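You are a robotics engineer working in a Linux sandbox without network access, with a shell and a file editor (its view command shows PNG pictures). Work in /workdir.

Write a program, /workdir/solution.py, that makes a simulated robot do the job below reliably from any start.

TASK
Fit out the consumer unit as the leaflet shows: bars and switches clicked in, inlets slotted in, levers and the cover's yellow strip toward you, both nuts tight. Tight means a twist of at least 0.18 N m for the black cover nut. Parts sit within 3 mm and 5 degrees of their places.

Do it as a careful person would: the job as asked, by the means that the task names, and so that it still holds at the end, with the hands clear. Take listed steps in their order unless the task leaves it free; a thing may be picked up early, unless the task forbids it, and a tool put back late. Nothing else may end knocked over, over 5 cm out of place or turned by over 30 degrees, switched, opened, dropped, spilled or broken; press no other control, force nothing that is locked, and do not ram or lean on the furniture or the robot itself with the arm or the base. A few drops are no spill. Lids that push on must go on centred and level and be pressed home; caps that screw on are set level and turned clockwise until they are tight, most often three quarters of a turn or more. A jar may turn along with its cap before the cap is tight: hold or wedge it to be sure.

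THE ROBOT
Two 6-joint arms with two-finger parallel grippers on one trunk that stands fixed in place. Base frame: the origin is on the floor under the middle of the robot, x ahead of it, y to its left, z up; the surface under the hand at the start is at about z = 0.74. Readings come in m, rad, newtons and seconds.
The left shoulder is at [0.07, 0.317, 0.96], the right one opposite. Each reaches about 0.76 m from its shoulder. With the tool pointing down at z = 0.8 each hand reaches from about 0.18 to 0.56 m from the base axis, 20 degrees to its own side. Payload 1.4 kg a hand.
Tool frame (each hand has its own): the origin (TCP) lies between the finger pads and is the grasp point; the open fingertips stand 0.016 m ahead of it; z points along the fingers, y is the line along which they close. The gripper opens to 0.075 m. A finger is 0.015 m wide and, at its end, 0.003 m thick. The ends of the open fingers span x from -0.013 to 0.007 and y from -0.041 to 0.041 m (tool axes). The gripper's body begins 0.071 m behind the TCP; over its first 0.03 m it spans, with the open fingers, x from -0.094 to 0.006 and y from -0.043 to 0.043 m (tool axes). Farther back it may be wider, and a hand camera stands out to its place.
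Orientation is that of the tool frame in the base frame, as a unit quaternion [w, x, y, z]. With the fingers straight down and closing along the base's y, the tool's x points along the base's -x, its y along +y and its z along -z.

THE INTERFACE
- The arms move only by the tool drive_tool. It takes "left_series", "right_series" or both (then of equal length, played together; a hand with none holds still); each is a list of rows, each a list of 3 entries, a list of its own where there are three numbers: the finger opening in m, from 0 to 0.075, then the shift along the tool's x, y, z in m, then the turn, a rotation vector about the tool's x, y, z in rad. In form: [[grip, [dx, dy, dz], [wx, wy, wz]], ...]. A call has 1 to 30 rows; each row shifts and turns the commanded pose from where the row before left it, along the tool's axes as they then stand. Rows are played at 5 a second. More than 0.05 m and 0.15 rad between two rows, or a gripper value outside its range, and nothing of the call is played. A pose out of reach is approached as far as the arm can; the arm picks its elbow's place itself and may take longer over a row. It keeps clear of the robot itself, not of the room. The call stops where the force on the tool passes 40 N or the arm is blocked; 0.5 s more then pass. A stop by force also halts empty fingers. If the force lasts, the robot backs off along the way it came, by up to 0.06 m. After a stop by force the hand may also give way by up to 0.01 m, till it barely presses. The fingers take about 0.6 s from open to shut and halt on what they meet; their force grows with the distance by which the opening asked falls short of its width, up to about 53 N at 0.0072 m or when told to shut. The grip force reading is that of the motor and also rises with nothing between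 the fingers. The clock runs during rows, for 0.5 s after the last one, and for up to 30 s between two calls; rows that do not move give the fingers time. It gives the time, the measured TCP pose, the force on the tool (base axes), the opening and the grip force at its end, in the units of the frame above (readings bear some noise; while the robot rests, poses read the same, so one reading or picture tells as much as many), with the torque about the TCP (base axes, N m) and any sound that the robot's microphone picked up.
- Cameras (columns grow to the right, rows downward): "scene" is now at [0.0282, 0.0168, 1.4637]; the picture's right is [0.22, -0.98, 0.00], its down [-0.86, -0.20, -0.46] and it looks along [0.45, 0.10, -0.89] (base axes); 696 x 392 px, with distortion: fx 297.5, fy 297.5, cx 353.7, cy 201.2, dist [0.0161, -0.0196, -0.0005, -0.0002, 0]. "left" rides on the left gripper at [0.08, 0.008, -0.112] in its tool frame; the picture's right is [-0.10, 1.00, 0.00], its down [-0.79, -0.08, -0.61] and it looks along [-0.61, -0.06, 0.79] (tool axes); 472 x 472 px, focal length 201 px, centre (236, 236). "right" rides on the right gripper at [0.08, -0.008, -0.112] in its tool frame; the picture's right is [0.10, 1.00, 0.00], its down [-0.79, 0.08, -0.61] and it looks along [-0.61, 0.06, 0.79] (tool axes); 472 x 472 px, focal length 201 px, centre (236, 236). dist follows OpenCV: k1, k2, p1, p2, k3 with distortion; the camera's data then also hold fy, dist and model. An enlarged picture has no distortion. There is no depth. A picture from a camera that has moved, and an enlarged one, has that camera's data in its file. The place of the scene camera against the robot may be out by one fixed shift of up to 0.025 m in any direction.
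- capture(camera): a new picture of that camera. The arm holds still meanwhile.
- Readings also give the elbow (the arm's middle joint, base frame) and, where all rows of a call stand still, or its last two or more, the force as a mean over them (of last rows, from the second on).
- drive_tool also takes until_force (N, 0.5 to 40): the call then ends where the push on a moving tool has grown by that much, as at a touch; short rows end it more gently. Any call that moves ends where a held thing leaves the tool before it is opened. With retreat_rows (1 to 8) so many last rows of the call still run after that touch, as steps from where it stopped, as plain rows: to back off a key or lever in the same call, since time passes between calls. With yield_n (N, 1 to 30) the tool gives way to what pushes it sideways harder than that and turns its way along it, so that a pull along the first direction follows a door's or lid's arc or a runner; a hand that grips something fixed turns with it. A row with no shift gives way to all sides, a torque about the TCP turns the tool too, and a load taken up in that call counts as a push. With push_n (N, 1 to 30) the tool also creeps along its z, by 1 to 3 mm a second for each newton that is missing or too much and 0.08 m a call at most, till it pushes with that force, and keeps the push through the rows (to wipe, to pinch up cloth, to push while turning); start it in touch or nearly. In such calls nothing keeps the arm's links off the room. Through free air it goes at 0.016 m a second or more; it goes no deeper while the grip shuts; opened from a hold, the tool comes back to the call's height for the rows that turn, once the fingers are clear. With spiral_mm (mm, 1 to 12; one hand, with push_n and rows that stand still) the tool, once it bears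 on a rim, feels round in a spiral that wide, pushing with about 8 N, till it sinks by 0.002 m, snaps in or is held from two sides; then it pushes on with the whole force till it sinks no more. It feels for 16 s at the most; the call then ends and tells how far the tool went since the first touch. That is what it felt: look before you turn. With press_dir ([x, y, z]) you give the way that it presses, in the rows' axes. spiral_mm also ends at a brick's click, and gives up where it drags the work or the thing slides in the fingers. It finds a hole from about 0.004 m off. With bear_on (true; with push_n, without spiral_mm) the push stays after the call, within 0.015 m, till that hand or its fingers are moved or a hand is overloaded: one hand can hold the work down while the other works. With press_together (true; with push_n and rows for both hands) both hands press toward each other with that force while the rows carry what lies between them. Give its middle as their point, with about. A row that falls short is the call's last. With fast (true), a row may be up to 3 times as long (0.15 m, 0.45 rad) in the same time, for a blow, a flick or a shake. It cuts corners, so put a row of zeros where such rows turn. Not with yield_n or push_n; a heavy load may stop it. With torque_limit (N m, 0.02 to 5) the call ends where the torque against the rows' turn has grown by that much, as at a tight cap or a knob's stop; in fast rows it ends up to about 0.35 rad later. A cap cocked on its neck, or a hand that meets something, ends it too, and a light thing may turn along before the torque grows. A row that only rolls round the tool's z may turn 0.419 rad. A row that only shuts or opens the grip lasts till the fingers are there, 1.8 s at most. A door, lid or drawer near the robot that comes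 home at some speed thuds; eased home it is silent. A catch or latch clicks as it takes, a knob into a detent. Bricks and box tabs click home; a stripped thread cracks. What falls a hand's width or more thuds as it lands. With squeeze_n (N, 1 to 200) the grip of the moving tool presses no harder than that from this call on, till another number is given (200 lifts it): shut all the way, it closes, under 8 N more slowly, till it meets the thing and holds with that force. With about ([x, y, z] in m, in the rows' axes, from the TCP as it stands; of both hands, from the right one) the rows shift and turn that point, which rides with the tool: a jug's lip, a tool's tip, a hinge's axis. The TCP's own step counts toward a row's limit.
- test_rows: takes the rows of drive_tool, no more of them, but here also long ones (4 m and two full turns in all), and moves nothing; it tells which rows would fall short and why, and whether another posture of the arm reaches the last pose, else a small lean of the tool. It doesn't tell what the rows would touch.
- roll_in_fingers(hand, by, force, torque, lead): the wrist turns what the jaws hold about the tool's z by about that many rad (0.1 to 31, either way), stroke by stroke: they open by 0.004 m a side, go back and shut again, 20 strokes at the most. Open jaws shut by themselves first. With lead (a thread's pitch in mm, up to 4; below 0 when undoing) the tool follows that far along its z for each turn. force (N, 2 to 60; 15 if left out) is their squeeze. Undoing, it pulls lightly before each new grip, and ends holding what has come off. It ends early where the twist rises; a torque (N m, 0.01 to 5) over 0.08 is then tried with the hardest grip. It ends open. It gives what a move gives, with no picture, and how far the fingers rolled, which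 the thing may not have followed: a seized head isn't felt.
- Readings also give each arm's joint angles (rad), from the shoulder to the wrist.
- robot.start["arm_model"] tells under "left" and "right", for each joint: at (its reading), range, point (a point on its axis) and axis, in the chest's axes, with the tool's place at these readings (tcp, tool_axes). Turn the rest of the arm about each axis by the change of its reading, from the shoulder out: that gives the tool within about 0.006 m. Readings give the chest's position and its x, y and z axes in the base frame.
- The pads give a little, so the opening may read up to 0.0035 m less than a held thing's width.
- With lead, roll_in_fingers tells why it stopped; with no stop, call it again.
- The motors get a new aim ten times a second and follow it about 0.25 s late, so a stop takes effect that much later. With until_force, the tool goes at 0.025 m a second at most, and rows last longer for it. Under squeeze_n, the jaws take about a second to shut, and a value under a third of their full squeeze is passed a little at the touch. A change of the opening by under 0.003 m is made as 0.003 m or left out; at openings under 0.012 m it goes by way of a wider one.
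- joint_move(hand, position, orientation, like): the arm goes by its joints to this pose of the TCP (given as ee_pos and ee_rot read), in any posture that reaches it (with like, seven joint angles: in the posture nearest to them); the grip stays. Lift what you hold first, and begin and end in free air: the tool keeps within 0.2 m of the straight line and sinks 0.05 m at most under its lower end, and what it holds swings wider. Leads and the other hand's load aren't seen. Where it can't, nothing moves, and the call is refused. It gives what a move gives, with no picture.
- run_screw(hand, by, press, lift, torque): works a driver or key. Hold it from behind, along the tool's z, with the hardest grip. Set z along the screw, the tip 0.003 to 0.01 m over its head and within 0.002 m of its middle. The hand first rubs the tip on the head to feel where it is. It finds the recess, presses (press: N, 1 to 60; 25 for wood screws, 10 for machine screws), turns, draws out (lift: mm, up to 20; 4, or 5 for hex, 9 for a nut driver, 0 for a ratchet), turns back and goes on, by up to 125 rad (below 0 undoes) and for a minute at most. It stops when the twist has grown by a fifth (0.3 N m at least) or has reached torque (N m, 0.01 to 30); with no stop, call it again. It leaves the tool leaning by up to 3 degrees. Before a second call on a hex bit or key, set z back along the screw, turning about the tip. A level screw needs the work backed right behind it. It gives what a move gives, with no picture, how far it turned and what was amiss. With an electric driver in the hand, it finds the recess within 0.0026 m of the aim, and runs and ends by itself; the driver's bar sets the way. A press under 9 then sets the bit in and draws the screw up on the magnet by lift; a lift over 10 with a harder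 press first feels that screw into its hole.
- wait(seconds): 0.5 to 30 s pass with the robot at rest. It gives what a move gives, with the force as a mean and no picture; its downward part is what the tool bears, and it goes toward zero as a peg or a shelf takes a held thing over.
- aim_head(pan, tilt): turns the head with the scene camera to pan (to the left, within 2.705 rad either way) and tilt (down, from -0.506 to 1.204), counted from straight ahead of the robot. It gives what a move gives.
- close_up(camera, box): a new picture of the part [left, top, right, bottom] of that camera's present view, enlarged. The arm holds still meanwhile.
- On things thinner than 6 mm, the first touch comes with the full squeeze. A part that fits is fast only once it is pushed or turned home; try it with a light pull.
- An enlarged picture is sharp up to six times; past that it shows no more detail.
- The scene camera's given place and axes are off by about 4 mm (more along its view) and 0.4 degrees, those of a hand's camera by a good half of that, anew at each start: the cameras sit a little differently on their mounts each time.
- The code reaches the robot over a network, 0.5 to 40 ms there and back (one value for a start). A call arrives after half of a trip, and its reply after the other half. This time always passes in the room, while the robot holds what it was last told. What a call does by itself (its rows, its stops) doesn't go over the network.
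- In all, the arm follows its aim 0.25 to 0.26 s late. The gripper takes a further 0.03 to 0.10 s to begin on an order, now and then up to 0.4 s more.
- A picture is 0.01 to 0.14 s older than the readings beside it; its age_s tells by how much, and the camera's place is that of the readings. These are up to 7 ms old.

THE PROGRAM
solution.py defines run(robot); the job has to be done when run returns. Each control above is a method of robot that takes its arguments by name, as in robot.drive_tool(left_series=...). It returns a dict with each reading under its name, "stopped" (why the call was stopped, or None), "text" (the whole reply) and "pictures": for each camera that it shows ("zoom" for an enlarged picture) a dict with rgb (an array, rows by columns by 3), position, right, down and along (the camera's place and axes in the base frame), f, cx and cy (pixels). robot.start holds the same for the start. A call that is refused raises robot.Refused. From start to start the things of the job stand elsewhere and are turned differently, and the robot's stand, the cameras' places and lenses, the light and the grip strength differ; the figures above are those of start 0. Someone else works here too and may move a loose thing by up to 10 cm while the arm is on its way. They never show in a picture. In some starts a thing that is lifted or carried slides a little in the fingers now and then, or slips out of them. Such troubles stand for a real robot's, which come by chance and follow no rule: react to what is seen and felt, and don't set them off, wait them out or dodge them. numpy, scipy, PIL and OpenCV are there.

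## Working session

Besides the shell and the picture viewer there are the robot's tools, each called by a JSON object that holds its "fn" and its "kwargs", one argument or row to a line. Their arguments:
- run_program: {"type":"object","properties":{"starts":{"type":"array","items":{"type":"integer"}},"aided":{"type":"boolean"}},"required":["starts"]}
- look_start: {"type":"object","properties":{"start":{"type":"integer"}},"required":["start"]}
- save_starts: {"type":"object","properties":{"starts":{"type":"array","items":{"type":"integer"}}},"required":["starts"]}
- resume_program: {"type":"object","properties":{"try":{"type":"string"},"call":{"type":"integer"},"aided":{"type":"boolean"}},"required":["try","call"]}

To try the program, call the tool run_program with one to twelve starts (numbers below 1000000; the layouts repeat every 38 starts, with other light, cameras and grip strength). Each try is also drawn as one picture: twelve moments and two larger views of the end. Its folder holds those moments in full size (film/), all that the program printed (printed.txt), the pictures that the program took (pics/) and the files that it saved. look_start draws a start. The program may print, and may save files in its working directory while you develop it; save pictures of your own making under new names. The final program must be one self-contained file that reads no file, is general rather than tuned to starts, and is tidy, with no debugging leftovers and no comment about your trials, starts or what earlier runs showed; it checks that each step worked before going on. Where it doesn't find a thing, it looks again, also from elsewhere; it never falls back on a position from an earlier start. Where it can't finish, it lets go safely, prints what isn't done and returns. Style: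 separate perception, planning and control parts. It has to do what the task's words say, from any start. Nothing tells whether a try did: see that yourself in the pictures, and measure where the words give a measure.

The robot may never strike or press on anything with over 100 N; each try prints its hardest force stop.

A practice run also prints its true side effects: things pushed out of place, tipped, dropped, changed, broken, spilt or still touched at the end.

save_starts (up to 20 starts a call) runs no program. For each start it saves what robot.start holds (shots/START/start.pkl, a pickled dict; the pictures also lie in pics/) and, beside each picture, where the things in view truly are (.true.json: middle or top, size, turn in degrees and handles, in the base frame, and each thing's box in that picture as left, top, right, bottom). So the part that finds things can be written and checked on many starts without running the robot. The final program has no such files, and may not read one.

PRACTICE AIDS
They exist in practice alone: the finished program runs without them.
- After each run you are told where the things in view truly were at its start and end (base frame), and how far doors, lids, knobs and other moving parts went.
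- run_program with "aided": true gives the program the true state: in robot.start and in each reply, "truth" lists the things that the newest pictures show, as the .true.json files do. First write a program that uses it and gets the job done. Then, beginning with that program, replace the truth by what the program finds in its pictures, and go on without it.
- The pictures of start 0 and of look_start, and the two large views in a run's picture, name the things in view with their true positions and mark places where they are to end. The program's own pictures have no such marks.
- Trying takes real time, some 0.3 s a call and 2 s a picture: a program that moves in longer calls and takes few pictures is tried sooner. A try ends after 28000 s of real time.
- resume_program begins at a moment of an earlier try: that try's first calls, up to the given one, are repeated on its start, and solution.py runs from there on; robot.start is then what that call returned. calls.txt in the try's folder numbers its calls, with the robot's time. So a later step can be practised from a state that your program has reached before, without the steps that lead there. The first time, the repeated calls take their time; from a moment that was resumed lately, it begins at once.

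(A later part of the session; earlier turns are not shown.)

```bash
cd /workdir/dev; cat src/i_arm.py
```

```text
# ======================================================================================
# Control: one arm
# ======================================================================================


class Trouble(Exception):
    """A step did not work as planned."""


class Lag:
    """Learns how far the command has to lead each joint.

    A Kalman filter holds six values each for: a plain offset, friction, friction that grows with
    the load, and sag under the load; its last value is the weight of the held thing.
    """
    SPREAD = np.r_[[0.002] * 6, [0.003] * 6, [0.03] * 6, [0.03] * 6, 0]
    JITTER = np.diag([0.55 * MM] * 3 + [0.002] * 3)  # of the tool's command

    def __init__(self, kinematics):
        self.kinematics = kinematics
        self.values = np.r_[[0] * 6, 0.006, 0.007, 0.007, 0.009, 0.009, 0.007, [0.05] * 6, [0] * 7]
        self.covariance = np.diag(self.SPREAD ** 2)

    def _terms(self, q, lead, centre):
        load = self.kinematics.weight_torques(q) / self.kinematics.STIFFNESS
        return np.column_stack([np.eye(6), np.diag(lead), np.diag(lead * np.abs(load)), np.diag(load),
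                                self.kinematics.give(q, centre)[:, 2]])

    def predict(self, q, lead, centre):
        return self._terms(q, lead, centre) @ self.values

    def learn(self, q, lead, centre, lag, sliding_joints):
        H = self._terms(q, lead, centre)[sliding_joints]
        jitter = np.linalg.solve(self.kinematics.jacobian(q), self.JITTER)[sliding_joints]
        spread = H @ self.covariance @ H.T + jitter @ jitter.T + 0.0015 ** 2 * np.eye(len(H))
        surprise = lag[sliding_joints] - H @ self.values
        gain = np.linalg.solve(spread, H @ self.covariance).T / max(1, surprise @ np.linalg.solve(spread, surprise) / 25)
        self.values += gain @ surprise
        self.covariance += np.diag(0.003 * self.SPREAD ** 2) - gain @ H @ self.covariance

    def restart(self, which, value, spread):
        """Sets some of the values anew."""
        self.values[which], self.covariance[which], self.covariance[:, which] = value, 0, 0
        self.covariance[which, which] = spread ** 2


class Arm:
    """Drives one arm to true poses in spite of its friction, and keeps track of what it holds."""
    ROW_SHIFT, ROW_TURN = 0.04, 0.13
    CLEAR_VIEW = (88, 0, 384, 296)  # the part of the hand camera's view above the gripper's body

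    def __init__(self, robot, hand):
        self.robot, self.hand, start = robot, hand, robot.start
        self.kinematics = Kinematics(hand, start["arm_model"][hand], np.array(start["chest position"]))
        self.model, self.lag = ArmModel(self.kinematics), Lag(self.kinematics)
        self.q, self.play = self.kinematics.from_reading(start[hand + "_joint angles"]), np.zeros(6)
        self.clicked = self.slipped = False
        self.note(start)
        self.mount = inv(self.read_pose) @ camera_pose(start["pictures"][hand])
        self.command, self.sent, self.grip = self.q, self.read_pose, OPEN
        self.colours = None
        self.held, self.hold = None, np.eye(4)

    def note(self, reply):
        q = self.kinematics.from_reading(reply[self.hand + "_joint angles"])
        self.model.moved(q - self.q)
        self.q, self.reply = q, reply
        self.clicked |= any(sound in str(reply.get("heard")) for sound in ("snap", "click"))
        self.opening = reply[self.hand + "_gripper_width"]
        self.force = np.array(reply[self.hand + "_wrist_force"])
        rotation = Rotation.from_quat(np.roll(reply[self.hand + "_ee_rot"], -1))
        self.read_pose = pose(reply[self.hand + "_ee_pos"], rotation.as_matrix())

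    @property
    def pose(self):
        return self.model.tool(self.q, self.play)

    @property
    def held_pose(self):
        return self.pose @ self.hold

    def take(self, body):
        """Notes that the hand now holds this body, or nothing."""
        self.held, self.hold = body, inv(self.pose) @ body.T if body else np.eye(4)
        self.slipped = False
        weight = WEIGHTS[body.kind] if body else 0
        self.lag.restart([-1], weight, 0.3 * weight)

    def jump(self, q):
        """Goes to these joint angles by the robot's own way; only for free air."""
        T = self.kinematics.forward(q)
        quaternion = np.roll(Rotation.from_matrix(T[:3, :3]).as_quat(), 1)
        self.play = np.clip(self.play + (q - self.q) / ArmModel.HALF_PLAY, -1, 1)
        self.note(self.robot.joint_move(hand=self.hand, position=T[:3, 3].tolist(), orientation=quaternion.tolist()))
        self.command, self.sent = np.array(q), T
        self.lag.restart(range(6), 0, 0.001)

    def lose_command(self):
        """Notes that the robot has set its command by itself, near the pose that it reads."""
        self.command, self.sent = self.q, self.kinematics.forward(self.q)
        self.lag.restart(range(6), 0, 0.015)

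    def send(self, commands, **options):
        """Plays commanded joint angles as rows of the tool; rows count to four decimals."""
        rows = []
        for T in self.kinematics.forward(commands):
            count = int(max(np.divide(gap(self.sent, T), (0.049, 0.148)))) + 1
            for part in between(self.sent, T, np.arange(1, count + 1) / count):
                step = inv(self.sent) @ part
                twist = np.r_[step[:3, 3], rotvec(step)].round(4)
                twist *= np.abs(twist).max() > 1.5e-4
                self.sent = self.sent @ pose(twist[:3], rot(twist[3:]))
                rows.append([float(self.grip), twist[:3].tolist(), twist[3:].tolist()])
        self.command = commands[-1]
        for first in range(0, len(rows), 30):
            self.note(self.robot.drive_tool(**{self.hand + "_series": rows[first:first + 30]}, **options))
            if self.reply["stopped"] or "out of reach" in self.reply["text"]:
                self.lose_command()
                self.slipped |= "left the tool" in self.reply["text"]
                raise Trouble("the %s arm fell short: %s" % (self.hand, self.reply["stopped"] or "out of reach"))

    def follow(self, way, speed=1.0, touching=False):
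        """Brings the joints' readings along a way, easing in and out and leading them by their friction."""
        way = np.vstack([self.q, way])
        poses = self.kinematics.forward(way)
        lengths = [max(np.divide(gap(a, b), (self.ROW_SHIFT, self.ROW_TURN))) for a, b in zip(poses, poses[1:])]
        along = np.cumsum([0] + lengths)
        count = int(along[-1] / speed + min(4, along[-1])) + 3
        pace = np.minimum(np.minimum((np.arange(count) + 0.5) / 3, ((count - np.arange(count)) / 6) ** 2), 1)
        stops = along[-1] * np.cumsum(np.r_[0, pace]) / pace.sum()
        rows = np.column_stack([np.interp(stops, along, joint) for joint in way.T])
        centre = apply(self.hold, self.held.shape.middle) if self.held else PAD
        middle, full = (self.lag.predict(self.q, np.full(6, lead), centre) for lead in (0, 1))
        lead, commands = np.clip((self.command - self.q - middle) / (full - middle), -0.5, 0.5), []
        for before, after in zip(rows, rows[1:]):
            lead = np.clip(lead + (after - before) / 0.0015, -1, 1)
            self.play = np.clip(self.play + (after - before) / ArmModel.HALF_PLAY, -1, 1)
            commands.append(after + self.lag.predict(after, lead, centre))
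        self.send(commands)
        moved = (self.q - rows[0]) * lead > 0.006
        self.play = np.clip(self.play - (rows[-1] - self.q) / ArmModel.HALF_PLAY * ~moved, -1, 1)
        log("follow", self.hand, rows[0], rows[-1], self.q, self.command, lead, len(commands), touching, self.held and self.held.kind, self.lag.values.copy())
        if not touching:
            self.lag.learn(self.q, lead, centre, self.command - self.q, moved & (np.abs(lead) == 1))

    def joints_for(self, T):
        """The readings at which the tool gets to T from here, with the play taken up on the way."""
        change = self.model.joints(T, self.play) - self.q
        q = self.model.joints(T, np.where(np.abs(change) > 0.001, np.sign(change), self.play))
        return np.clip(q, self.kinematics.low + 0.02, self.kinematics.high - 0.02)

    def move(self, *poses, speed=0.3, touching=False):
        """Brings the tool through these poses in straight lines."""
        way = []
        for A, B in zip((self.pose,) + poses, poses):
            count = int(max(np.divide(gap(A, B), (0.015, 0.2)))) + 1
            way += [self.joints_for(step) for step in between(A, B, np.arange(1, count + 1) / count)]
        self.follow(way, speed, touching)

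    def push(self, force, point=PAD):
        """Adds a force at a point of the tool to what the tool bears on."""
        self.send(np.linspace(self.command, self.command + self.kinematics.give(self.q, point) @ force, 3)[1:])

    def set_grip(self, opening, **options):
        self.grip = min(opening, OPEN)
        self.send([self.command], **options)

    def fingers(self):
        T = self.pose
        return [Body("finger " + name, T @ pose(side * self.opening / 2 * EY)) for name, side in zip("-+", SIDES)]

    def picture(self, wide=False):
        if wide:
            data = self.robot.capture(camera=self.hand)["pictures"][self.hand]
            data = dict(data, rgb=data["rgb"][:self.CLEAR_VIEW[3]])
        else:
            data = self.robot.close_up(camera=self.hand, box=list(self.CLEAR_VIEW))["pictures"]["zoom"]
        if self.colours is None:
            self.colours = colour_table(data["rgb"])
        return Picture(data, self.colours, self.pose @ self.mount)

    def find_own_fingers(self):
        """Corrects where the camera sits on the gripper."""
        picture = self.picture(wide=True)
        fit = Fit([picture], self.fingers(), [Freedom([picture], picture.T[:3, 3], 3 * MM)], (), (12, 6, 3, 3), 400)
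        say("mount", self.hand, ((inv(self.pose) @ picture.T - self.mount)[:3, 3] / MM), fit.support())
        if fit.support()[0] > 0.5:
            self.mount = inv(self.pose) @ picture.T

    def look(self, world, wide=False):
        """Measures the tool, what it holds and the loose things near it; gives the picture's fit."""
        picture, start = self.picture(wide), self.pose
        seen = [body for body in world.bodies if body.kind != "leaflet"
                and np.linalg.norm(body.middle - start[:3, 3]) < body.shape.radius + (0.5 if wide else 0.3)
                and picture.holds(picture.project(apply(body.T, body.shape.points[:100]))).sum() > 8]
        held, before = [self.held] * bool(self.held), [body.T for body in seen]
        for attempt in range(3):
            root = self.model.doubt(self.q, self.play, attempt)
            picture.T, fingers = start @ self.mount, self.fingers()
            own = Freedom([picture] + fingers + held, start[:3, 3], basis=root)
            freedoms = [own] + [sliding(body, 2 * MM, 2 * DEG) for body in seen if not body.fixed]
            for body in held:
                body.T = start @ self.hold
                freedoms.append(Freedom([body], own.pivot, (3 * MM, MM, 3 * MM), (2 * DEG, 5 * DEG, 2 * DEG), start[:3, :3]))
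            if np.linalg.norm(root[:3]) > 4 * MM:
                align_roughly(picture, own, world, fingers + held)
            fit = Fit([picture], seen + held or [world.unit], freedoms, fingers + world.of_kind("leaflet") + [world.trunk], (12, 6, 3))
            share, count = fit.support(*seen)
            fit.picture, fit.good = picture, share > 0.5
            if fit.good:
                log("look", self.hand, self.q, self.play, start, picture.T @ inv(self.mount), root, np.linalg.inv(fit.information)[:6, :6], self.held and self.held.kind, self.force)
                self.model.learn(self.q, self.play, picture.T @ inv(self.mount), np.linalg.inv(fit.information)[:6, :6], attempt)
                break
            for body, T in zip(seen, before):
                body.T = T
            if count < 150:
                break
        for body in held:
            self.hold_support = fit.support(body)[0]
            if self.hold_support < 0.6:
                self.hold_support = refit_held(picture, body, fingers + seen, picture.T @ inv(self.mount))
                say("  refit", self.hold_support, err(self.hold, self.mount @ inv(picture.T) @ body.T))
            if self.hold_support > 0.45:
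                self.hold = self.mount @ inv(picture.T) @ body.T
        show(self, fit, start, attempt)
        return fit


class Head:
    """The scene camera, aimed at the table once and for all."""

    def __init__(self, robot):
        self.robot, self.colours = robot, None
        robot.aim_head(pan=0, tilt=1.05)
        whole = Picture(robot.capture(camera="scene")["pictures"]["scene"], None)
        self.T, self.width = whole.T, whole.size[0]
        self.band = np.clip(whole.project([(0.9, 0, TABLE_Z + 0.07), (0.125, 0, TABLE_Z)])[:, 1], 0, whole.size[1])

    def picture(self, across=4, down=3):
        """The table, put together from so many enlarged parts."""
        rows = np.linspace(*self.band, down + 1).astype(int).tolist()
        columns = np.linspace(0, self.width, across + 1).astype(int).tolist()
        data = stitched([self.robot.close_up(camera="scene", box=[left, top, right, bottom])["pictures"]["zoom"]
                         for top, bottom in zip(rows, rows[1:]) for left, right in zip(columns, columns[1:])])
        if self.colours is None:
            self.colours = colour_table(data["rgb"])
        return Picture(data, self.colours, self.T)
```

```bash
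cd /workdir/dev; cat src/j_job.py
```

```text
# ======================================================================================
# Control: the job
# ======================================================================================

Step = collections.namedtuple("Step", "name kind place mouth")  # mouth: the height at which it meets its guides


def leaflet_steps():
    """The parts in the leaflet's order, with their places in the unit's frame."""
    rows = [(kind, (x, BAR_Y, FLOOR), 6) for kind, x in zip(("earth bar", "neutral bar", "neutral bar"), BAR_X)]
    rows += [("inlet", (x, INLET_Y, FLOOR), 24.2) for x in INLET_X]
    used = 0
    for kind in ["main switch"] + (["leakage switch"] + ["breaker"] * 3) * 2:
        modules = 2 if kind in WIDE_SWITCHES else 1
        rows.append((kind, ((used + modules / 2 - 6) * PITCH, 0, RAIL_SEAT), 5.5))
        used += modules
    rows += [("cover", (0, 0, 21.5), 16.5)] + [("nut", (side * POST_X, 0, STUD_TOP - 6), 6) for side in SIDES]
    return [Step("%s (part %d)" % (kind, k + 1), kind, pose(np.array(place) * MM), mouth * MM)
            for k, (kind, place, mouth) in enumerate(rows)]


def raised(T, height):
    return shifted(T, height * EZ)


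class Job:
    PARKED = (115 * DEG, 0.05, 0.2, 1.3, 0, 0)
    READY = (-0.5, 0.05, 0.3, 1.2, 0, 0)

    def __init__(self, robot):
        self.robot, self.steps = robot, leaflet_steps()
        self.arms = {hand: Arm(robot, hand) for hand in HANDS}
        self.arm = None

    def begin(self):
        for arm in self.arms.values():
            arm.jump(self.posture(arm, self.PARKED))
        self.head = Head(self.robot)
        picture, kinds = self.head.picture(), [step.kind for step in self.steps]
        self.world = World(*survey(picture, kinds), kinds)
        self.head.T = picture.T
        say("survey", len(self.world.bodies), keep(picture, Outline(picture, self.world.bodies)))
        self.planner = Planner(self.world, {hand: arm.model for hand, arm in self.arms.items()})
        for hand in HANDS[::-1]:
            self.get_to_know(hand)
        self.search_with_hands(picture)

    @staticmethod
    def posture(arm, left_angles):
        return np.array(left_angles) * (1 if arm.hand == "left" else (-1, 1, 1, 1, -1, -1))

    def use(self, hand):
        """Makes this hand the working one; the other keeps out of the way."""
        if self.arm and self.arm.hand != hand:
            self.travel(self.posture(self.arm, self.PARKED))
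        self.arm = self.arms.get(hand)

    def get_to_know(self, hand):
        """Finds where a hand truly is, from postures that are far apart."""
        self.use(hand)
        arm = self.arm
        self.travel(self.posture(arm, self.READY))
        arm.find_own_fingers()
        marks = [apply(body.T, body.shape.points[:int(150 * body.shape.radius)]) for body in self.world.bodies if body.kind != "leaflet"]
        postures, in_view = self.router(arm).viewpoints(arm.mount, np.vstack(marks))
        postures = list(postures[in_view.sum(1) > 25][:40])
        for _ in range(min(9, len(postures))):
            doubts = np.array([np.linalg.norm(arm.model.doubt(q)[:3]) for q in postures])
            if doubts.max() < 2.7 * MM:
                return
            self.travel(postures.pop(np.argmax(np.log(doubts) - 0.1 * np.abs(np.array(postures) - arm.q).sum(1))))
            arm.look(self.world, wide=True)
        raise Trouble("the %s hand's camera does not show the things where they should be" % hand)

    def router(self, arm):
        load = apply(arm.hold, arm.held.shape.points[:150]) if arm.held else np.zeros((0, 3))
        return Router(self.world, arm.model, max(arm.opening, arm.grip), load)

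    def travel(self, q):
        arm = self.arm
        way = self.router(arm).way(arm.q, q)
        if way is None:
            raise Trouble("there is no free way for the %s arm" % arm.hand)
        arm.follow(way)

    def look(self):
        return self.arm.look(self.world)

    def missing(self):
        return self.world.missing(arm.held for arm in self.arms.values() if arm.held)

    def find_in(self, finder, occluders=()):
        found = finder.find(self.missing(), self.world.bodies + list(occluders), fallen=True)
        say("  found", [(b.kind, b.middle / MM, b.T[2, :3], b.q) for b in found], keep(finder.picture, Outline(finder.picture, self.world.bodies + found)))
        self.world.bodies += found
        sort_wide_switches(self.world.loose())

    def search_with_hands(self, scene, views=8):
        """Looks for missing things with the hands' cameras, in the likeliest places first."""
        spots, weights = self.world.hiding_places(scene)
        for _ in range(views):
            if not self.missing():
                break
            options = []
            for arm in self.arms.values():
                postures, in_view = self.router(arm).viewpoints(arm.mount, spots, 600)
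                cameras = (arm.model.rough_chain(postures)[2] @ arm.mount)[:, None, :3, 3]
                worth = (in_view * unit(cameras - spots)[..., 2] ** 3) @ weights * (1.5 if arm is self.arm else 1)
                options.append((worth.max(), arm.hand, postures[worth.argmax()]))
            _, hand, posture = max(options, key=lambda option: option[0])
            self.use(hand)
            self.travel(posture)
            picture = self.look().picture
            self.find_in(Finder(picture, picture.T[:2, 3] - 0.35, picture.T[:2, 3] + 0.35), self.arm.fingers())
            weights *= np.where(self.world.spots_in_view(picture, spots), 0.2, 1) * np.where(picture.holds(picture.project(spots)), 0.6, 1)
        self.world.lost_at = []

    def take_stock(self):
        """Checks all things on the table anew and searches for those that are missing."""
        self.use(None)
        picture = self.head.picture()
        self.world.review(picture)
        self.find_in(Finder(picture))
        self.search_with_hands(picture)

    def look_around(self):
        """Looks with the hand's and the scene camera before the hand goes down."""
        fit = self.look()
        for picture in [fit.picture] * fit.good + [self.head.picture(2, 1)]:
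            self.world.notice_gaps(picture)
        if self.world.lost_at and self.missing():
            raise Trouble("a %s is no longer where it was" % self.missing()[0])
        if not fit.good:
            self.planner.shunned.append((self.arm.hand, raised(self.arm.pose, -Planner.LIFT)))
            raise Trouble("the %s hand's camera does not show the things where they should be" % self.arm.hand)
        return fit

    def carry(self, *poses, **options):
        """Brings the held thing through these poses."""
        self.arm.move(*(T @ inv(self.arm.hold) for T in poses), **options)

    def off(self, T):
        """Where the held thing is in the frame of a pose."""
        return (inv(T) @ self.arm.held_pose)[:3, 3]

    def identify(self, body, fit):
        """Makes sure of a loose thing's place, and of a switch's kind and side; tells whether these were as known."""
        kind, T = body.kind, body.T
        others = near(body, self.world.bodies) + self.arm.fingers()
        if fit.support(body)[0] < 0.65 and refit_resting(fit.picture, body, others) < 0.55:
            self.world.lose(body)
            self.find_in(Finder(fit.picture, body.middle[:2] - 0.2, body.middle[:2] + 0.2), self.arm.fingers())
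            if self.missing():
                raise Trouble("the %s is not where it should be" % kind)
            self.world.lost_at = []
            return False
        if kind in SWITCHES:
            read_lever(fit.picture, body, others)
            sort_wide_switches(self.world.loose())
        return body.kind == kind and gap(body.T, T)[1] < 1

    def pick(self, body, move):
        """Lifts a thing; gives False if it has to be planned anew."""
        grasp = inv(body.T) @ move.pick
        self.use(move.hand)
        arm = self.arm
        arm.grip = min(move.width + 2 * FINGER_GAP, OPEN)
        self.travel(arm.joints_for(raised(body.T @ grasp, Planner.LIFT)))
        if not self.identify(body, self.look_around()):
            return False
        arm.move(raised(body.T @ grasp, 0.035), body.T @ grasp)
        self.look()
        say("  at", err(body.T @ grasp, arm.pose))
        if 1.5 * MM < gap(arm.pose, body.T @ grasp)[0] < 7 * MM:
            arm.move(body.T @ grasp)
        if gap(arm.pose, body.T @ grasp)[0] > 4 * MM:
            self.planner.shunned.append((arm.hand, move.pick))
            raise Trouble("the fingers did not get round the %s" % body.kind)
        arm.set_grip(0)
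        if not -4 * MM < arm.opening - move.width < 2 * MM:
            self.planner.shunned.append((arm.hand, move.pick))
            arm.set_grip(max(arm.opening, move.width) + 2 * FINGER_GAP)
            raise Trouble("the fingers did not close on the %s" % body.kind)
        self.world.bodies = [other for other in self.world.bodies if other is not body]
        self.taken = Body(body.kind, body.T), move.grasp
        miss = inv(arm.pose) @ body.T @ grasp
        body.T = arm.pose @ pose(miss[:3, 3] * (1, 0, 1), rot(rotvec(miss) * EY)) @ inv(grasp)
        arm.take(body)
        clear = shifted(arm.pose, self.world.way_out(body))
        arm.move(clear, raised(clear, Planner.LIFT))
        self.look()
        say("  hold", err(np.eye(4), arm.hold @ grasp), arm.opening / MM, 'w', arm.lag.values[-1])
        return True

    def let_go(self):
        arm, body = self.arm, self.arm.held
        body.T = arm.held_pose
        arm.set_grip(arm.opening + 2 * FINGER_GAP)
        arm.take(None)
        self.world.bodies.append(body)
        arm.move(raised(arm.pose, Planner.LIFT))

    def set_down(self, move):
        arm, body = self.arm, self.arm.held
        self.travel(arm.joints_for(raised(move.place, Planner.LIFT)))
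        self.look_around()
        T = move.place @ arm.hold
        T = raised(T, TABLE_Z - MM - apply(T, body.shape.corners)[..., 2].min())
        self.carry(T, touching=True)
        say("  down", err(T, arm.held_pose), 'w', arm.lag.values[-1])
        self.let_go()
        body.T = shifted(move.target, (body.middle - apply(move.target, body.shape.middle)) * (1, 1, 0))
        fit = self.look()
        say("  rests", fit.support(body))
        self.identify(body, fit)

    def hover(self, T, tolerance=1.2 * MM):
        """Brings the held thing to a pose in free air, as exactly as the joints allow."""
        for _ in range(3):
            self.carry(T)
            say("  hover", err(T, self.arm.held_pose))
            if np.abs(self.off(T)[:2]).max() < tolerance:
                break

    def mount(self, step, move):
        arm, body, seat = self.arm, self.arm.held, move.target
        aside = self.world.unit.T[:3, 0] * 3.5 * MM * (body.kind in SWITCHES)
        self.travel(arm.joints_for(shifted(seat @ inv(arm.hold), 2 * aside + Planner.LIFT * EZ)))
        self.look()
        self.carry(shifted(seat, aside + max(0.035, step.mouth + 0.015) * EZ))
        self.look()
        checkpoint(self, "hover", step, move)
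        if body.kind == "nut": raise KeyError
        self.insert(step, seat)

    def wiggle(self, T, radius):
        angles, twist = np.linspace(0, 4 * np.pi, 13), min(radius / self.arm.held.shape.radius, 1.5 * DEG)
        self.carry(*[T @ pose((radius * np.cos(a), radius * np.sin(a), 0), rot(twist * np.sin(1.5 * a) * EZ)) for a in angles],
                   T, speed=0.05, touching=True)

    def insert(self, step, seat):
        arm, body = self.arm, self.arm.held
        arm.clicked = False
        for attempt in range(5):
            self.hover(raised(seat, step.mouth + 6 * MM))
            self.carry(raised(seat, step.mouth - 7 * MM), speed=0.1, touching=True)
            say("  mouth", err(seat, arm.held_pose))
            if self.off(seat)[2] > step.mouth - 3.5 * MM:
                self.wiggle(raised(seat, step.mouth - 7 * MM), 2.5 * MM)
                say("  wiggled", err(seat, arm.held_pose))
            self.look()
            say("  seen", err(seat, arm.held_pose))
            if self.off(seat)[2] < step.mouth - 3.0 * MM:
                break
            self.carry(raised(seat, step.mouth + 12 * MM))
            self.look()
        if step.mouth > 0.01:
            self.carry(raised(seat, -MM), speed=0.15, touching=True)
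            self.look()
            say("  seat", err(seat, arm.held_pose))
        else:
            checkpoint(self, "seat", step, seat)
            for k in range(8):
                arm.push(-5 * EZ)
                say("  press", 5 * k + 5, err(seat, arm.held_pose), arm.force)
                if arm.clicked or np.linalg.norm(arm.force) > 32:
                    break
            self.carry(seat, touching=True)
            self.look()
            say("  eased", err(seat, arm.held_pose))
        self.let_go()
        body.T, body.fixed = seat, True
        say("  sits", self.look().support(body))

    def choose(self, step):
        place = self.world.unit.T @ step.place
        options = [(move, body) for body in self.world.loose(step.kind) if (move := self.planner.first_move(body, place))]
        if not options:
            raise Trouble("no %s is within reach" % step.kind)
        move, body = min(options, key=lambda option: option[0].cost)
        keep = []
        while move and move.blockers:
            keep.append(body)
            body = move.blockers[0]
            move = self.planner.first_move(body, None, keep)
        if not move:
            raise Trouble("a %s is in the way" % body.kind)
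        return body, move

    def recover(self):
        """Gets back to empty hands and a known table."""
        arm = self.arm
        if arm and arm.held and (arm.slipped or arm.opening < 3 * MM):
            arm.held.T = arm.held_pose
            self.world.lose(arm.held)
            arm.take(None)
            arm.set_grip(arm.opening + 2 * FINGER_GAP)
        if arm and arm.pose[2, 3] < TABLE_Z + 0.11:
            arm.move(raised(arm.pose, Planner.LIFT))
        self.take_stock()
        for arm in self.arms.values():
            if arm.held:
                self.use(arm.hand)
                body, grasp = self.taken
                move = self.planner.first_move(body, grasp=grasp)
                if not move:
                    raise Trouble("there is no room to put the %s down" % body.kind)
                self.set_down(move)

    def bring(self, step):
        troubled = False
        for _ in range(12):
            try:
                if troubled:
                    self.recover()
                    troubled = False
                checkpoint(self, "move", step)
                body, move = self.choose(step)
                say(step.name, "call", self.robot.n, body.kind, body.middle / MM, move.hand, move.cost, "final" * int(move.final), 'tilt %.0f' % (np.arccos(-move.pick[2, 2]) / DEG), move.width / MM)
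                if not self.pick(body, move):
                    continue
                if move.final:
                    return self.mount(step, move)
                self.set_down(move)
            except Trouble as trouble:
                say("TROUBLE", trouble)
                troubled = True
        raise Trouble("gave up")
```

```bash
cd /workdir/dev; cat src/a_geom.py src/b_shapes.py src/c_models.py
```

```text
"""Fits out a consumer unit with two arms: bars, inlets, switches, cover and nuts.

The file has five parts: geometry, models of the things, perception, planning, control.
Poses are 4 x 4 matrices; lengths are in metres unless a model table says millimetres.
"""
import collections
import copy
import functools
import itertools

import cv2
import numpy as np
from scipy.spatial import ConvexHull
from scipy.spatial.transform import Rotation

# ======================================================================================
# Geometry and arm kinematics
# ======================================================================================

DEG = np.pi / 180
MM = 1e-3
EX, EY, EZ = np.eye(3)
HANDS = ("left", "right")
TABLE_Z = 0.74


def unit(v):
    v = np.asarray(v, float)
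    return v / np.maximum(np.linalg.norm(v, axis=-1, keepdims=True), 1e-12)


def rot(vector):
    return Rotation.from_rotvec(np.array(vector, float)).as_matrix()


def rotvec(matrix):
    return Rotation.from_matrix(matrix[..., :3, :3]).as_rotvec()


def pose(position=(0, 0, 0), rotation=np.eye(3)):
    position, rotation = np.asarray(position, float), np.asarray(rotation, float)
    T = np.zeros(np.broadcast_shapes(position.shape[:-1], rotation.shape[:-2]) + (4, 4))
    T[..., :3, :3], T[..., :3, 3], T[..., 3, 3] = rotation, position, 1
    return T


def inv(T):
    R = np.swapaxes(T[..., :3, :3], -1, -2)
    return pose(-(R @ T[..., :3, 3:])[..., 0], R)


def apply(T, points):
    return np.asarray(points, float) @ T[:3, :3].T + T[:3, 3]


def shifted(T, shift):
    """T moved by a vector that is given in the outer frame."""
    return pose(shift) @ T


def turned(T, vector, about=None):
    """T turned by a rotation vector about a point, both given in the outer frame."""
    about = T[:3, 3] if about is None else np.asarray(about, float)
    R = rot(vector)
    return pose(about - R @ about, R) @ T


def between(A, B, fractions):
    """Poses on the straight way from A to B."""
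    s = np.asarray(fractions, float)[..., None]
    turn = rotvec(B[:3, :3] @ A[:3, :3].T)
    return pose(A[:3, 3] + s * (B[:3, 3] - A[:3, 3]), rot(s * turn) @ A[:3, :3])


def gap(A, B):
    """Distance and angle between two poses."""
    return (float(np.linalg.norm(A[:3, 3] - B[:3, 3])),
            float(np.linalg.norm(rotvec(A[:3, :3] @ B[:3, :3].T))))


def wrap(angle):
    return (angle + np.pi) % (2 * np.pi) - np.pi


class Kinematics:
    """Closed-form kinematics of one arm, for whole arrays of poses or joint angles at once.

    The six angles are: swing, shoulder, elbow, wrist pitch, wrist yaw, roll. With all of them
    at zero the upper arm is upright, and forearm and tool point ahead.
    """
    SHOULDER_OUT, UPPER, FORE, FORE_UP, WRIST = 0.02, 0.264, 0.245, 0.06, 0.074
    WRIST_IN_TOOL = np.array([-0.044, 0.0, -0.1663])
    TOOL_AT_ZERO = np.array([[0.0, 0, 1], [0, 1, 0], [-1, 0, 0]])
    STIFFNESS = np.array([80.0, 80, 80, 10, 10, 10])
    JOINTS = [0, 1, 3, 4, 5, 6]
    READING_AT_ZERO = np.array([0, 0, np.pi / 2, 0, np.pi / 2, 0])

    def __init__(self, hand, arm_model, chest):
        self.sign = np.array([-1, 1, 1, 1, 1, -1] if hand == "left" else [1, 1, 1, 1, -1, 1])
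        self.camera_skew = 0.1 if hand == "left" else -0.1
        points = np.array(arm_model["point"]) + chest
        self.root = np.array([points[0, 0], points[0, 1], points[1, 2]])
        ends = self.from_reading(np.array(arm_model["range"]).T)
        self.low, self.high = ends.min(0), ends.max(0)

    def from_reading(self, reading):
        return (np.asarray(reading)[..., self.JOINTS] - self.READING_AT_ZERO) * self.sign

    def chain(self, q):
        """Points on the six joints, their axes, and the tool's pose."""
        q = np.asarray(q, float)
        axes_at_zero = (EZ, EY, EY, EY, EZ, EX)
        links = (self.SHOULDER_OUT * EX, self.UPPER * EZ, self.FORE * EX + self.FORE_UP * EZ,
                 self.WRIST * EX, 0 * EX, -self.TOOL_AT_ZERO @ self.WRIST_IN_TOOL)
        R = np.broadcast_to(np.eye(3), q.shape[:-1] + (3, 3))
        p = np.broadcast_to(self.root, q.shape[:-1] + (3,))
        points, axes = [], []
        for j in range(6):
            points.append(p)
            axes.append(R @ axes_at_zero[j])
            R = R @ rot(q[..., j, None].reshape(-1, 1) * axes_at_zero[j]).reshape(R.shape)
            p = p + R @ links[j]
        return np.stack(points, -2), np.stack(axes, -2), pose(p, R @ self.TOOL_AT_ZERO)

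    def forward(self, q):
        return self.chain(q)[2]

    def jacobian(self, q):
        """Shift and turn of the tool for a unit turn of each joint."""
        points, axes, T = self.chain(q)
        return np.vstack([np.cross(axes, T[:3, 3] - points).T, axes.T])

    def weight_torques(self, q):
        """The torques that the arm's own weight puts on its joints."""
        points, axes, T = self.chain(q)
        weights = ((15, points[1:3].mean(0), 1), (15, (points[2] + 2 * points[3]) / 3, 2),
                   (4, points[4] + 0.04 * axes[4], 3), (8, apply(T, (-0.04, 0, -0.09)), 5))
        return sum((np.cross(place - points, -weight * EZ) * axes).sum(1) * (np.arange(6) <= link)
                   for weight, place, link in weights)

    def give(self, q, point):
        """How far each joint gives for a newton along x, y and z at a point of the tool."""
        points, axes, T = self.chain(q)
        return np.cross(axes, apply(T, point) - points) / self.STIFFNESS[:, None]

    def inverse(self, T, offsets=0.0):
        """Joint angles, less offsets, for tool poses, and how far (rad) they keep from the nearest limit."""
        R = T[..., :3, :3]
        wrist = T[..., :3, 3] + R @ self.WRIST_IN_TOOL - self.root
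        swing = np.arctan2(wrist[..., 1], wrist[..., 0])
        zero = np.zeros_like(swing)
        out = np.stack([np.cos(swing), np.sin(swing), zero], -1)
        side = np.stack([-np.sin(swing), np.cos(swing), zero], -1)
        z = R[..., 2]
        pitch = np.arctan2(-z[..., 2], (z * out).sum(-1))
        yaw = np.arcsin(np.clip((z * side).sum(-1), -1, 1))
        down = -(out * np.sin(pitch)[..., None] + EZ * np.cos(pitch)[..., None])
        roll = np.arctan2(-(R[..., 1] * down).sum(-1), (R[..., 0] * down).sum(-1))
        r = np.hypot(wrist[..., 0], wrist[..., 1]) - self.SHOULDER_OUT - self.WRIST * np.cos(pitch)
        h = wrist[..., 2] + self.WRIST * np.sin(pitch)
        fore = np.hypot(self.FORE, self.FORE_UP)
        cosine = (r * r + h * h - self.UPPER ** 2 - fore ** 2) / (2 * self.UPPER * fore)
        bend = np.arccos(np.clip(cosine, -1, 1))
        shoulder = np.arctan2(r, h) - np.arctan2(fore * np.sin(bend), self.UPPER + fore * np.cos(bend))
        elbow = bend - np.pi / 2 + np.arctan2(self.FORE_UP, self.FORE)
        q = np.stack([swing, shoulder, elbow, wrap(pitch - shoulder - elbow), yaw, roll], -1) - offsets
        room = np.minimum(np.minimum(q - self.low, self.high - q).min(-1), bend / 2)
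        return q, np.where(np.abs(cosine) <= 1, room, np.minimum(room, 1 - np.abs(cosine)))


# ======================================================================================
# Models: every thing is a union of coloured convex solids
# ======================================================================================

WOOD, WHITE, GREY, SLATE = (140, 96, 60), (215, 210, 202), (160, 160, 156), (72, 72, 73)
BLACK, STEEL, BRASS, YELLOW = (45, 44, 44), (135, 130, 120), (150, 108, 30), (215, 175, 50)
BLUE, GREEN, RED, SOOT = (52, 100, 175), (50, 135, 55), (190, 45, 40), (12, 12, 12)


class Solid:
    """A convex solid through rings of points (mm), which run anticlockwise, lowest first."""

    def __init__(self, rings, colour, smooth=False, sharp=True):
        self.rings = np.array(rings, float)
        self.colour, self.smooth = colour, smooth
        self.sharp = sharp  # whether its edges are exact and steady enough to be fitted

    def moved(self, shift=(0, 0, 0), turn=(0, 0, 0)):
        return Solid(self.rings @ rot(turn).T + shift, self.colour, self.smooth, self.sharp)

    def faces_and_edges(self):
        """Planes (normal, offset), and edges (two ends, two face normals, smooth or not)."""
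        V = self.rings * MM
        ahead = np.roll(V, -1, 1)
        sides = unit(np.cross(ahead[1:] - V[:-1], V[1:] - ahead[:-1]))
        caps = unit(np.cross(V, ahead).sum(1))[[0, -1]] * [[-1], [1]]
        normals = np.vstack([caps, sides.reshape(-1, 3)])
        planes = np.column_stack([normals, (V.reshape(-1, 3) @ normals.T).max(0)])
        count = V.shape[1]
        layers = np.concatenate([np.tile(caps[0], (1, count, 1)), sides, np.tile(caps[1], (1, count, 1))])
        around = np.stack([V, ahead, layers[:-1], layers[1:]], 2).reshape(-1, 4, 3)
        upward = np.stack([V[:-1], V[1:], sides, np.roll(sides, 1, 1)], 2).reshape(-1, 4, 3)
        smooth = np.r_[np.zeros(len(around), bool), np.full(len(upward), self.smooth)]
        return planes, np.concatenate([around, upward]), smooth


def rect(x, y, z):
    """A level rectangle; x and y are half sizes or (from, to) pairs."""
    (x0, x1), (y0, y1) = (sorted(v) if np.ndim(v) else (-v, v) for v in (x, y))
    return [(x0, y0, z), (x1, y0, z), (x1, y1, z), (x0, y1, z)]


def box(x, y, z, colour, sharp=True):
    return Solid([rect(x, y, z[0]), rect(x, y, z[1])], colour, sharp=sharp)


def cylinder(x, y, radius, z, colour, sharp=True, sides=14):
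    angles = np.arange(sides) * 2 * np.pi / sides
    radius = radius * (1 + np.pi ** 2 / (3 * sides ** 2))
    rings = [[(x + radius * np.cos(a), y + radius * np.sin(a), h) for a in angles] for h in z]
    return Solid(rings, colour, smooth=True, sharp=sharp)


class Shape:
    """Solids packed into arrays, with points sampled along their edges."""
    PLANES, CORNERS = 16, 28

    def __init__(self, solids, spacing=1.5 * MM):
        self.solids = solids
        self.colour = np.array([s.colour for s in solids], float)
        self.sharp = np.array([s.sharp for s in solids])
        self.corners = np.array([np.resize(s.rings * MM, (self.CORNERS, 3)) for s in solids])
        planes, edges, smooth = zip(*(s.faces_and_edges() for s in solids))
        self.planes = np.array([np.resize(p, (self.PLANES, 4)) for p in planes])
        owner = np.repeat(np.arange(len(solids)), [len(e) for e in edges])
        self.edges = np.concatenate(edges)
        lengths = np.linalg.norm(self.edges[:, 1] - self.edges[:, 0], axis=1)
        counts = np.round(lengths / spacing + 0.2).astype(int) * self.sharp[owner]
        order = np.random.default_rng(0).permutation(counts.sum())
        self.edge = np.repeat(np.arange(len(counts)), counts)[order]
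        self.fraction = np.concatenate([(np.arange(n) + 0.5) / n for n in counts])[order]
        ends = self.edges[self.edge]
        self.points = ends[:, 0] + self.fraction[:, None] * (ends[:, 1] - ends[:, 0])
        self.directions = unit(ends[:, 1] - ends[:, 0])
        self.normals = ends[:, 2:]
        self.smooth = np.concatenate(smooth)[self.edge]
        self.owner = owner[self.edge]
        self.low, self.high = self.corners.min((0, 1)), self.corners.max((0, 1))
        self.middle = (self.low + self.high) / 2
        self.radius = np.linalg.norm(self.high - self.low) / 2
        low, high = self.corners.min(1), self.corners.max(1)
        within = ((low[:, None] > low - 0.3 * MM) & (high[:, None] < high + 0.3 * MM)).all(2)
        self.blocks = np.stack([low, high])[:, within.sum(1) == 1]

    def distance(self, points, far):
        """How far points are from the boxes round the solids; only roughly beyond `far`."""
        def from_box(p, low, high):
            beyond = np.maximum(low - p, p - high)
            return np.sqrt((np.maximum(beyond, 0) ** 2).sum(-1)) + np.minimum(beyond.max(-1), 0)

        distance = from_box(points, self.low, self.high)
        close = distance < far
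        distance[close] = from_box(points[close, None], *self.blocks).min(-1)
        return distance


class Body:
    """A thing of some kind at a pose."""

    def __init__(self, kind, T):
        self.kind, self.T = kind, T
        self.fixed = kind in ("unit", "leaflet", "trunk")
        self.redness = 0.0  # of a wide switch: how much more red than blue was seen on it

    @property
    def shape(self):
        return SHAPES[self.kind]

    @property
    def middle(self):
        return apply(self.T, self.shape.middle)


SIDES = (-1, 1)
UPRIGHT_DISC = (np.pi / 2, 0, 0)

# Places in the unit's frame (mm): x runs along the rail to the right, y away from the robot.
FLOOR, RIM, POST_X, POST_TOP, STUD_TOP = 3.5, 21, 138, 52, 68.5
RAIL_SEAT, PITCH, COVER_TOP = 5.5, 18.2, 33
BAR_X, BAR_Y = (-80, 0, 80), -66
INLET_X, INLET_Y = (-84, -28, 28, 84), 80.1


def switch_shape(modules, colour):
    """A rail switch standing on its feet, with the lever toward -y."""
    w = 9 * modules - 0.15
    solids = [box(w, 41, (5.6, 44), WHITE), box(w, 22.1, (44, 66), WHITE),
              box(w - 2.1, (-16.7, -10.4), (66, 73), colour), box(w - 2, (-18, 0), (66, 66.4), colour)]
    for s in SIDES:
        foot = (17.8 * s, 41 * s)
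        solids.append(Solid([rect(w - 1.5, (20.1 * s, 40 * s), 0), rect(w, foot, 2.5), rect(w, foot, 5.6)], WHITE))
        for x in 18 * (np.arange(modules) - (modules - 1) / 2):
            solids.append(cylinder(x, 32 * s, 3.8, (44, 44.2), STEEL, sharp=False, sides=8))
            solids.append(box((x - 3.9, x + 3.9), (41 * s, 41.2 * s), (20, 30), BLACK))
    if colour == BLUE:
        solids.append(box((4.2, 12.9), (7.2, 16), (66, 67.6), YELLOW))
    return Shape(solids)


def bar_shape(colour):
    solids = [Solid([rect(29, 5.5, 0), rect(30, 6.5, 1), rect(30, 6.5, 16)], colour), box(28, 3.75, (16, 24), BRASS)]
    for x in 9 * (np.arange(6) - 2.5):
        solids.append(cylinder(x, 0, 2.6, (24, 26), STEEL, sharp=False, sides=8))
        solids.append(cylinder(x, 20, 1.95, (-3.85, 3.85), BLACK, sides=8).moved(turn=UPRIGHT_DISC))
    return Shape(solids, 1.2 * MM)


def inlet_shape():
    return Shape([box(17.3, 6.9, (0, 36), SLATE), box(22, 2, (0, 35), SLATE),
                  cylinder(0, 18, 11.5, (-7.4, 7.4), (190, 180, 170)).moved(turn=UPRIGHT_DISC)], 1.2 * MM)


def nut_shape():
    return Shape([cylinder(0, 0, 12.2, (12, 26), BLACK), cylinder(0, 0, 8.5, (0, 2), BLACK),
                  cylinder(0, 0, 6, (2, 12), BLACK), cylinder(0, 0, 2.75, (26, 26.05), SOOT, sides=8)], MM)


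def cover_shape():
    """The cover with its window and the collar round it; the yellow strip lies toward -y."""
    plate, collar = (COVER_TOP - 2.5, COVER_TOP), (COVER_TOP, 46)
    solids = [box(111, (-60, -38), (COVER_TOP, COVER_TOP + 0.2), YELLOW)]
    for s in SIDES:
        solids += [box(155, (23.5 * s, 95 * s), plate, WHITE), box((111 * s, 155 * s), 23.5, plate, WHITE),
                   box(155, (92 * s, 95 * s), (0, plate[0]), WHITE), box((152 * s, 155 * s), 92, (0, plate[0]), WHITE),
                   box(113.9, (23.5 * s, 26.4 * s), collar, WHITE), box((111 * s, 113.9 * s), 23.5, collar, WHITE),
                   cylinder(POST_X * s, 0, 3.3, (COVER_TOP, COVER_TOP + 0.05), BLACK, sharp=False, sides=8)]
    return Shape(solids, 2.5 * MM)


def pocket(x, y, half_x, half_y, cheek, top, wall, lead):
    """Two U-shaped guides with a lead-in, which take a part by its ends."""
    levels = ((0, FLOOR), (0, top - lead), (lead, top))
    solids = []
    for s in SIDES:
        end = x + s * (half_x + wall)
        across = (y - half_y - wall, y + half_y + wall)
        solids.append(Solid([rect((x + s * (half_x + d), end), across, z) for d, z in levels], GREY))
        for r in SIDES:
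            rings = [rect((x + s * cheek, end), (y + r * (half_y + d), y + r * (half_y + wall)), z) for d, z in levels]
            solids.append(Solid(rings, GREY))
    return solids


def unit_shape():
    solids = [box(155, 95, (0, FLOOR), GREY), box(155, (-95, -92.1), (FLOOR, RIM), GREY),
              box(121, 17.5, (FLOOR, 10.5), STEEL, sharp=False)]
    for s in SIDES:
        stop = [rect((x * s, 118 * s), 22, z) for x, z in ((109.5, FLOOR), (109.5, 25), (112.5, 29.2))]
        solids += [box((152.1 * s, 155 * s), 92.1, (FLOOR, RIM), GREY), Solid(stop, SLATE),
                   box((112 * s, 155 * s), (92.1, 95), (FLOOR, RIM), GREY),
                   box((155 * s, 177 * s), 11.9, (0, FLOOR), GREY),
                   cylinder(POST_X * s, 0, 7, (FLOOR, POST_TOP), GREY),
                   cylinder(POST_X * s, 0, 2.5, (POST_TOP, STUD_TOP), STEEL, sharp=False, sides=8)]
    for x in BAR_X:
        solids += pocket(x, BAR_Y, 30.3, 6.8, 24.4, 9, 2.7, 2.3)
    for x in INLET_X:
        solids += pocket(x, INLET_Y, 22.3, 2.3, 18.3, 27.2, 3.1, 1.8)
    return Shape(solids, 2.5 * MM)


def finger_shape(side):
    """A finger as its hand's camera sees it, in the tool's axes and with the pad at y = 0."""
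    levels = ((-62, -94, 4, 30), (-35, -56, 2.5, 20), (-11, -32.5, 1.3, 8), (15, -6.5, 0, 2.5))
    rings = [[(back, side * inner, z), (5, side * inner, z), (5, side * outer, z), (back, side * (inner + 2), z)][::side]
             for z, back, inner, outer in levels]
    return Shape([Solid(rings[k:k + 2], BLACK, sharp=k == 2) for k in range(3)], MM)


SHAPES = {"finger +": finger_shape(1), "finger -": finger_shape(-1),
          "breaker": switch_shape(1, BLACK), "main switch": switch_shape(2, RED),
          "leakage switch": switch_shape(2, BLUE), "earth bar": bar_shape(GREEN),
          "neutral bar": bar_shape(BLUE), "inlet": inlet_shape(), "nut": nut_shape(),
          "cover": cover_shape(), "unit": unit_shape(),
          "leaflet": Shape([box(210, (0, 2), (0, 305), WHITE)], 2.5 * MM),
          "trunk": Shape([box((-100, 163), 434, (780, 857), BLACK, False), box((-120, 20), 70, (857, 1400), BLACK)], 1)}
WIDE_SWITCHES, BARS = ("main switch", "leakage switch"), ("earth bar", "neutral bar")
SWITCHES = WIDE_SWITCHES + ("breaker",)
WEIGHTS = {"main switch": 2.0, "leakage switch": 2.0, "breaker": 1.1, "earth bar": 0.5, "neutral bar": 0.5,
           "inlet": 0.2, "nut": 0.1, "cover": 2.5}


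def resting(kind, up, x=0.0, y=0.0, yaw=0.0):
    """The pose of a thing that rests on the table with this axis up and its middle over x, y."""
    shape = SHAPES[kind]
    R = rot(yaw * EZ) @ Rotation.align_vectors([EZ], [up])[0].as_matrix()
    middle = R @ shape.middle
    return pose((x - middle[0], y - middle[1], TABLE_Z - (shape.corners @ R[2]).min()), R)
```

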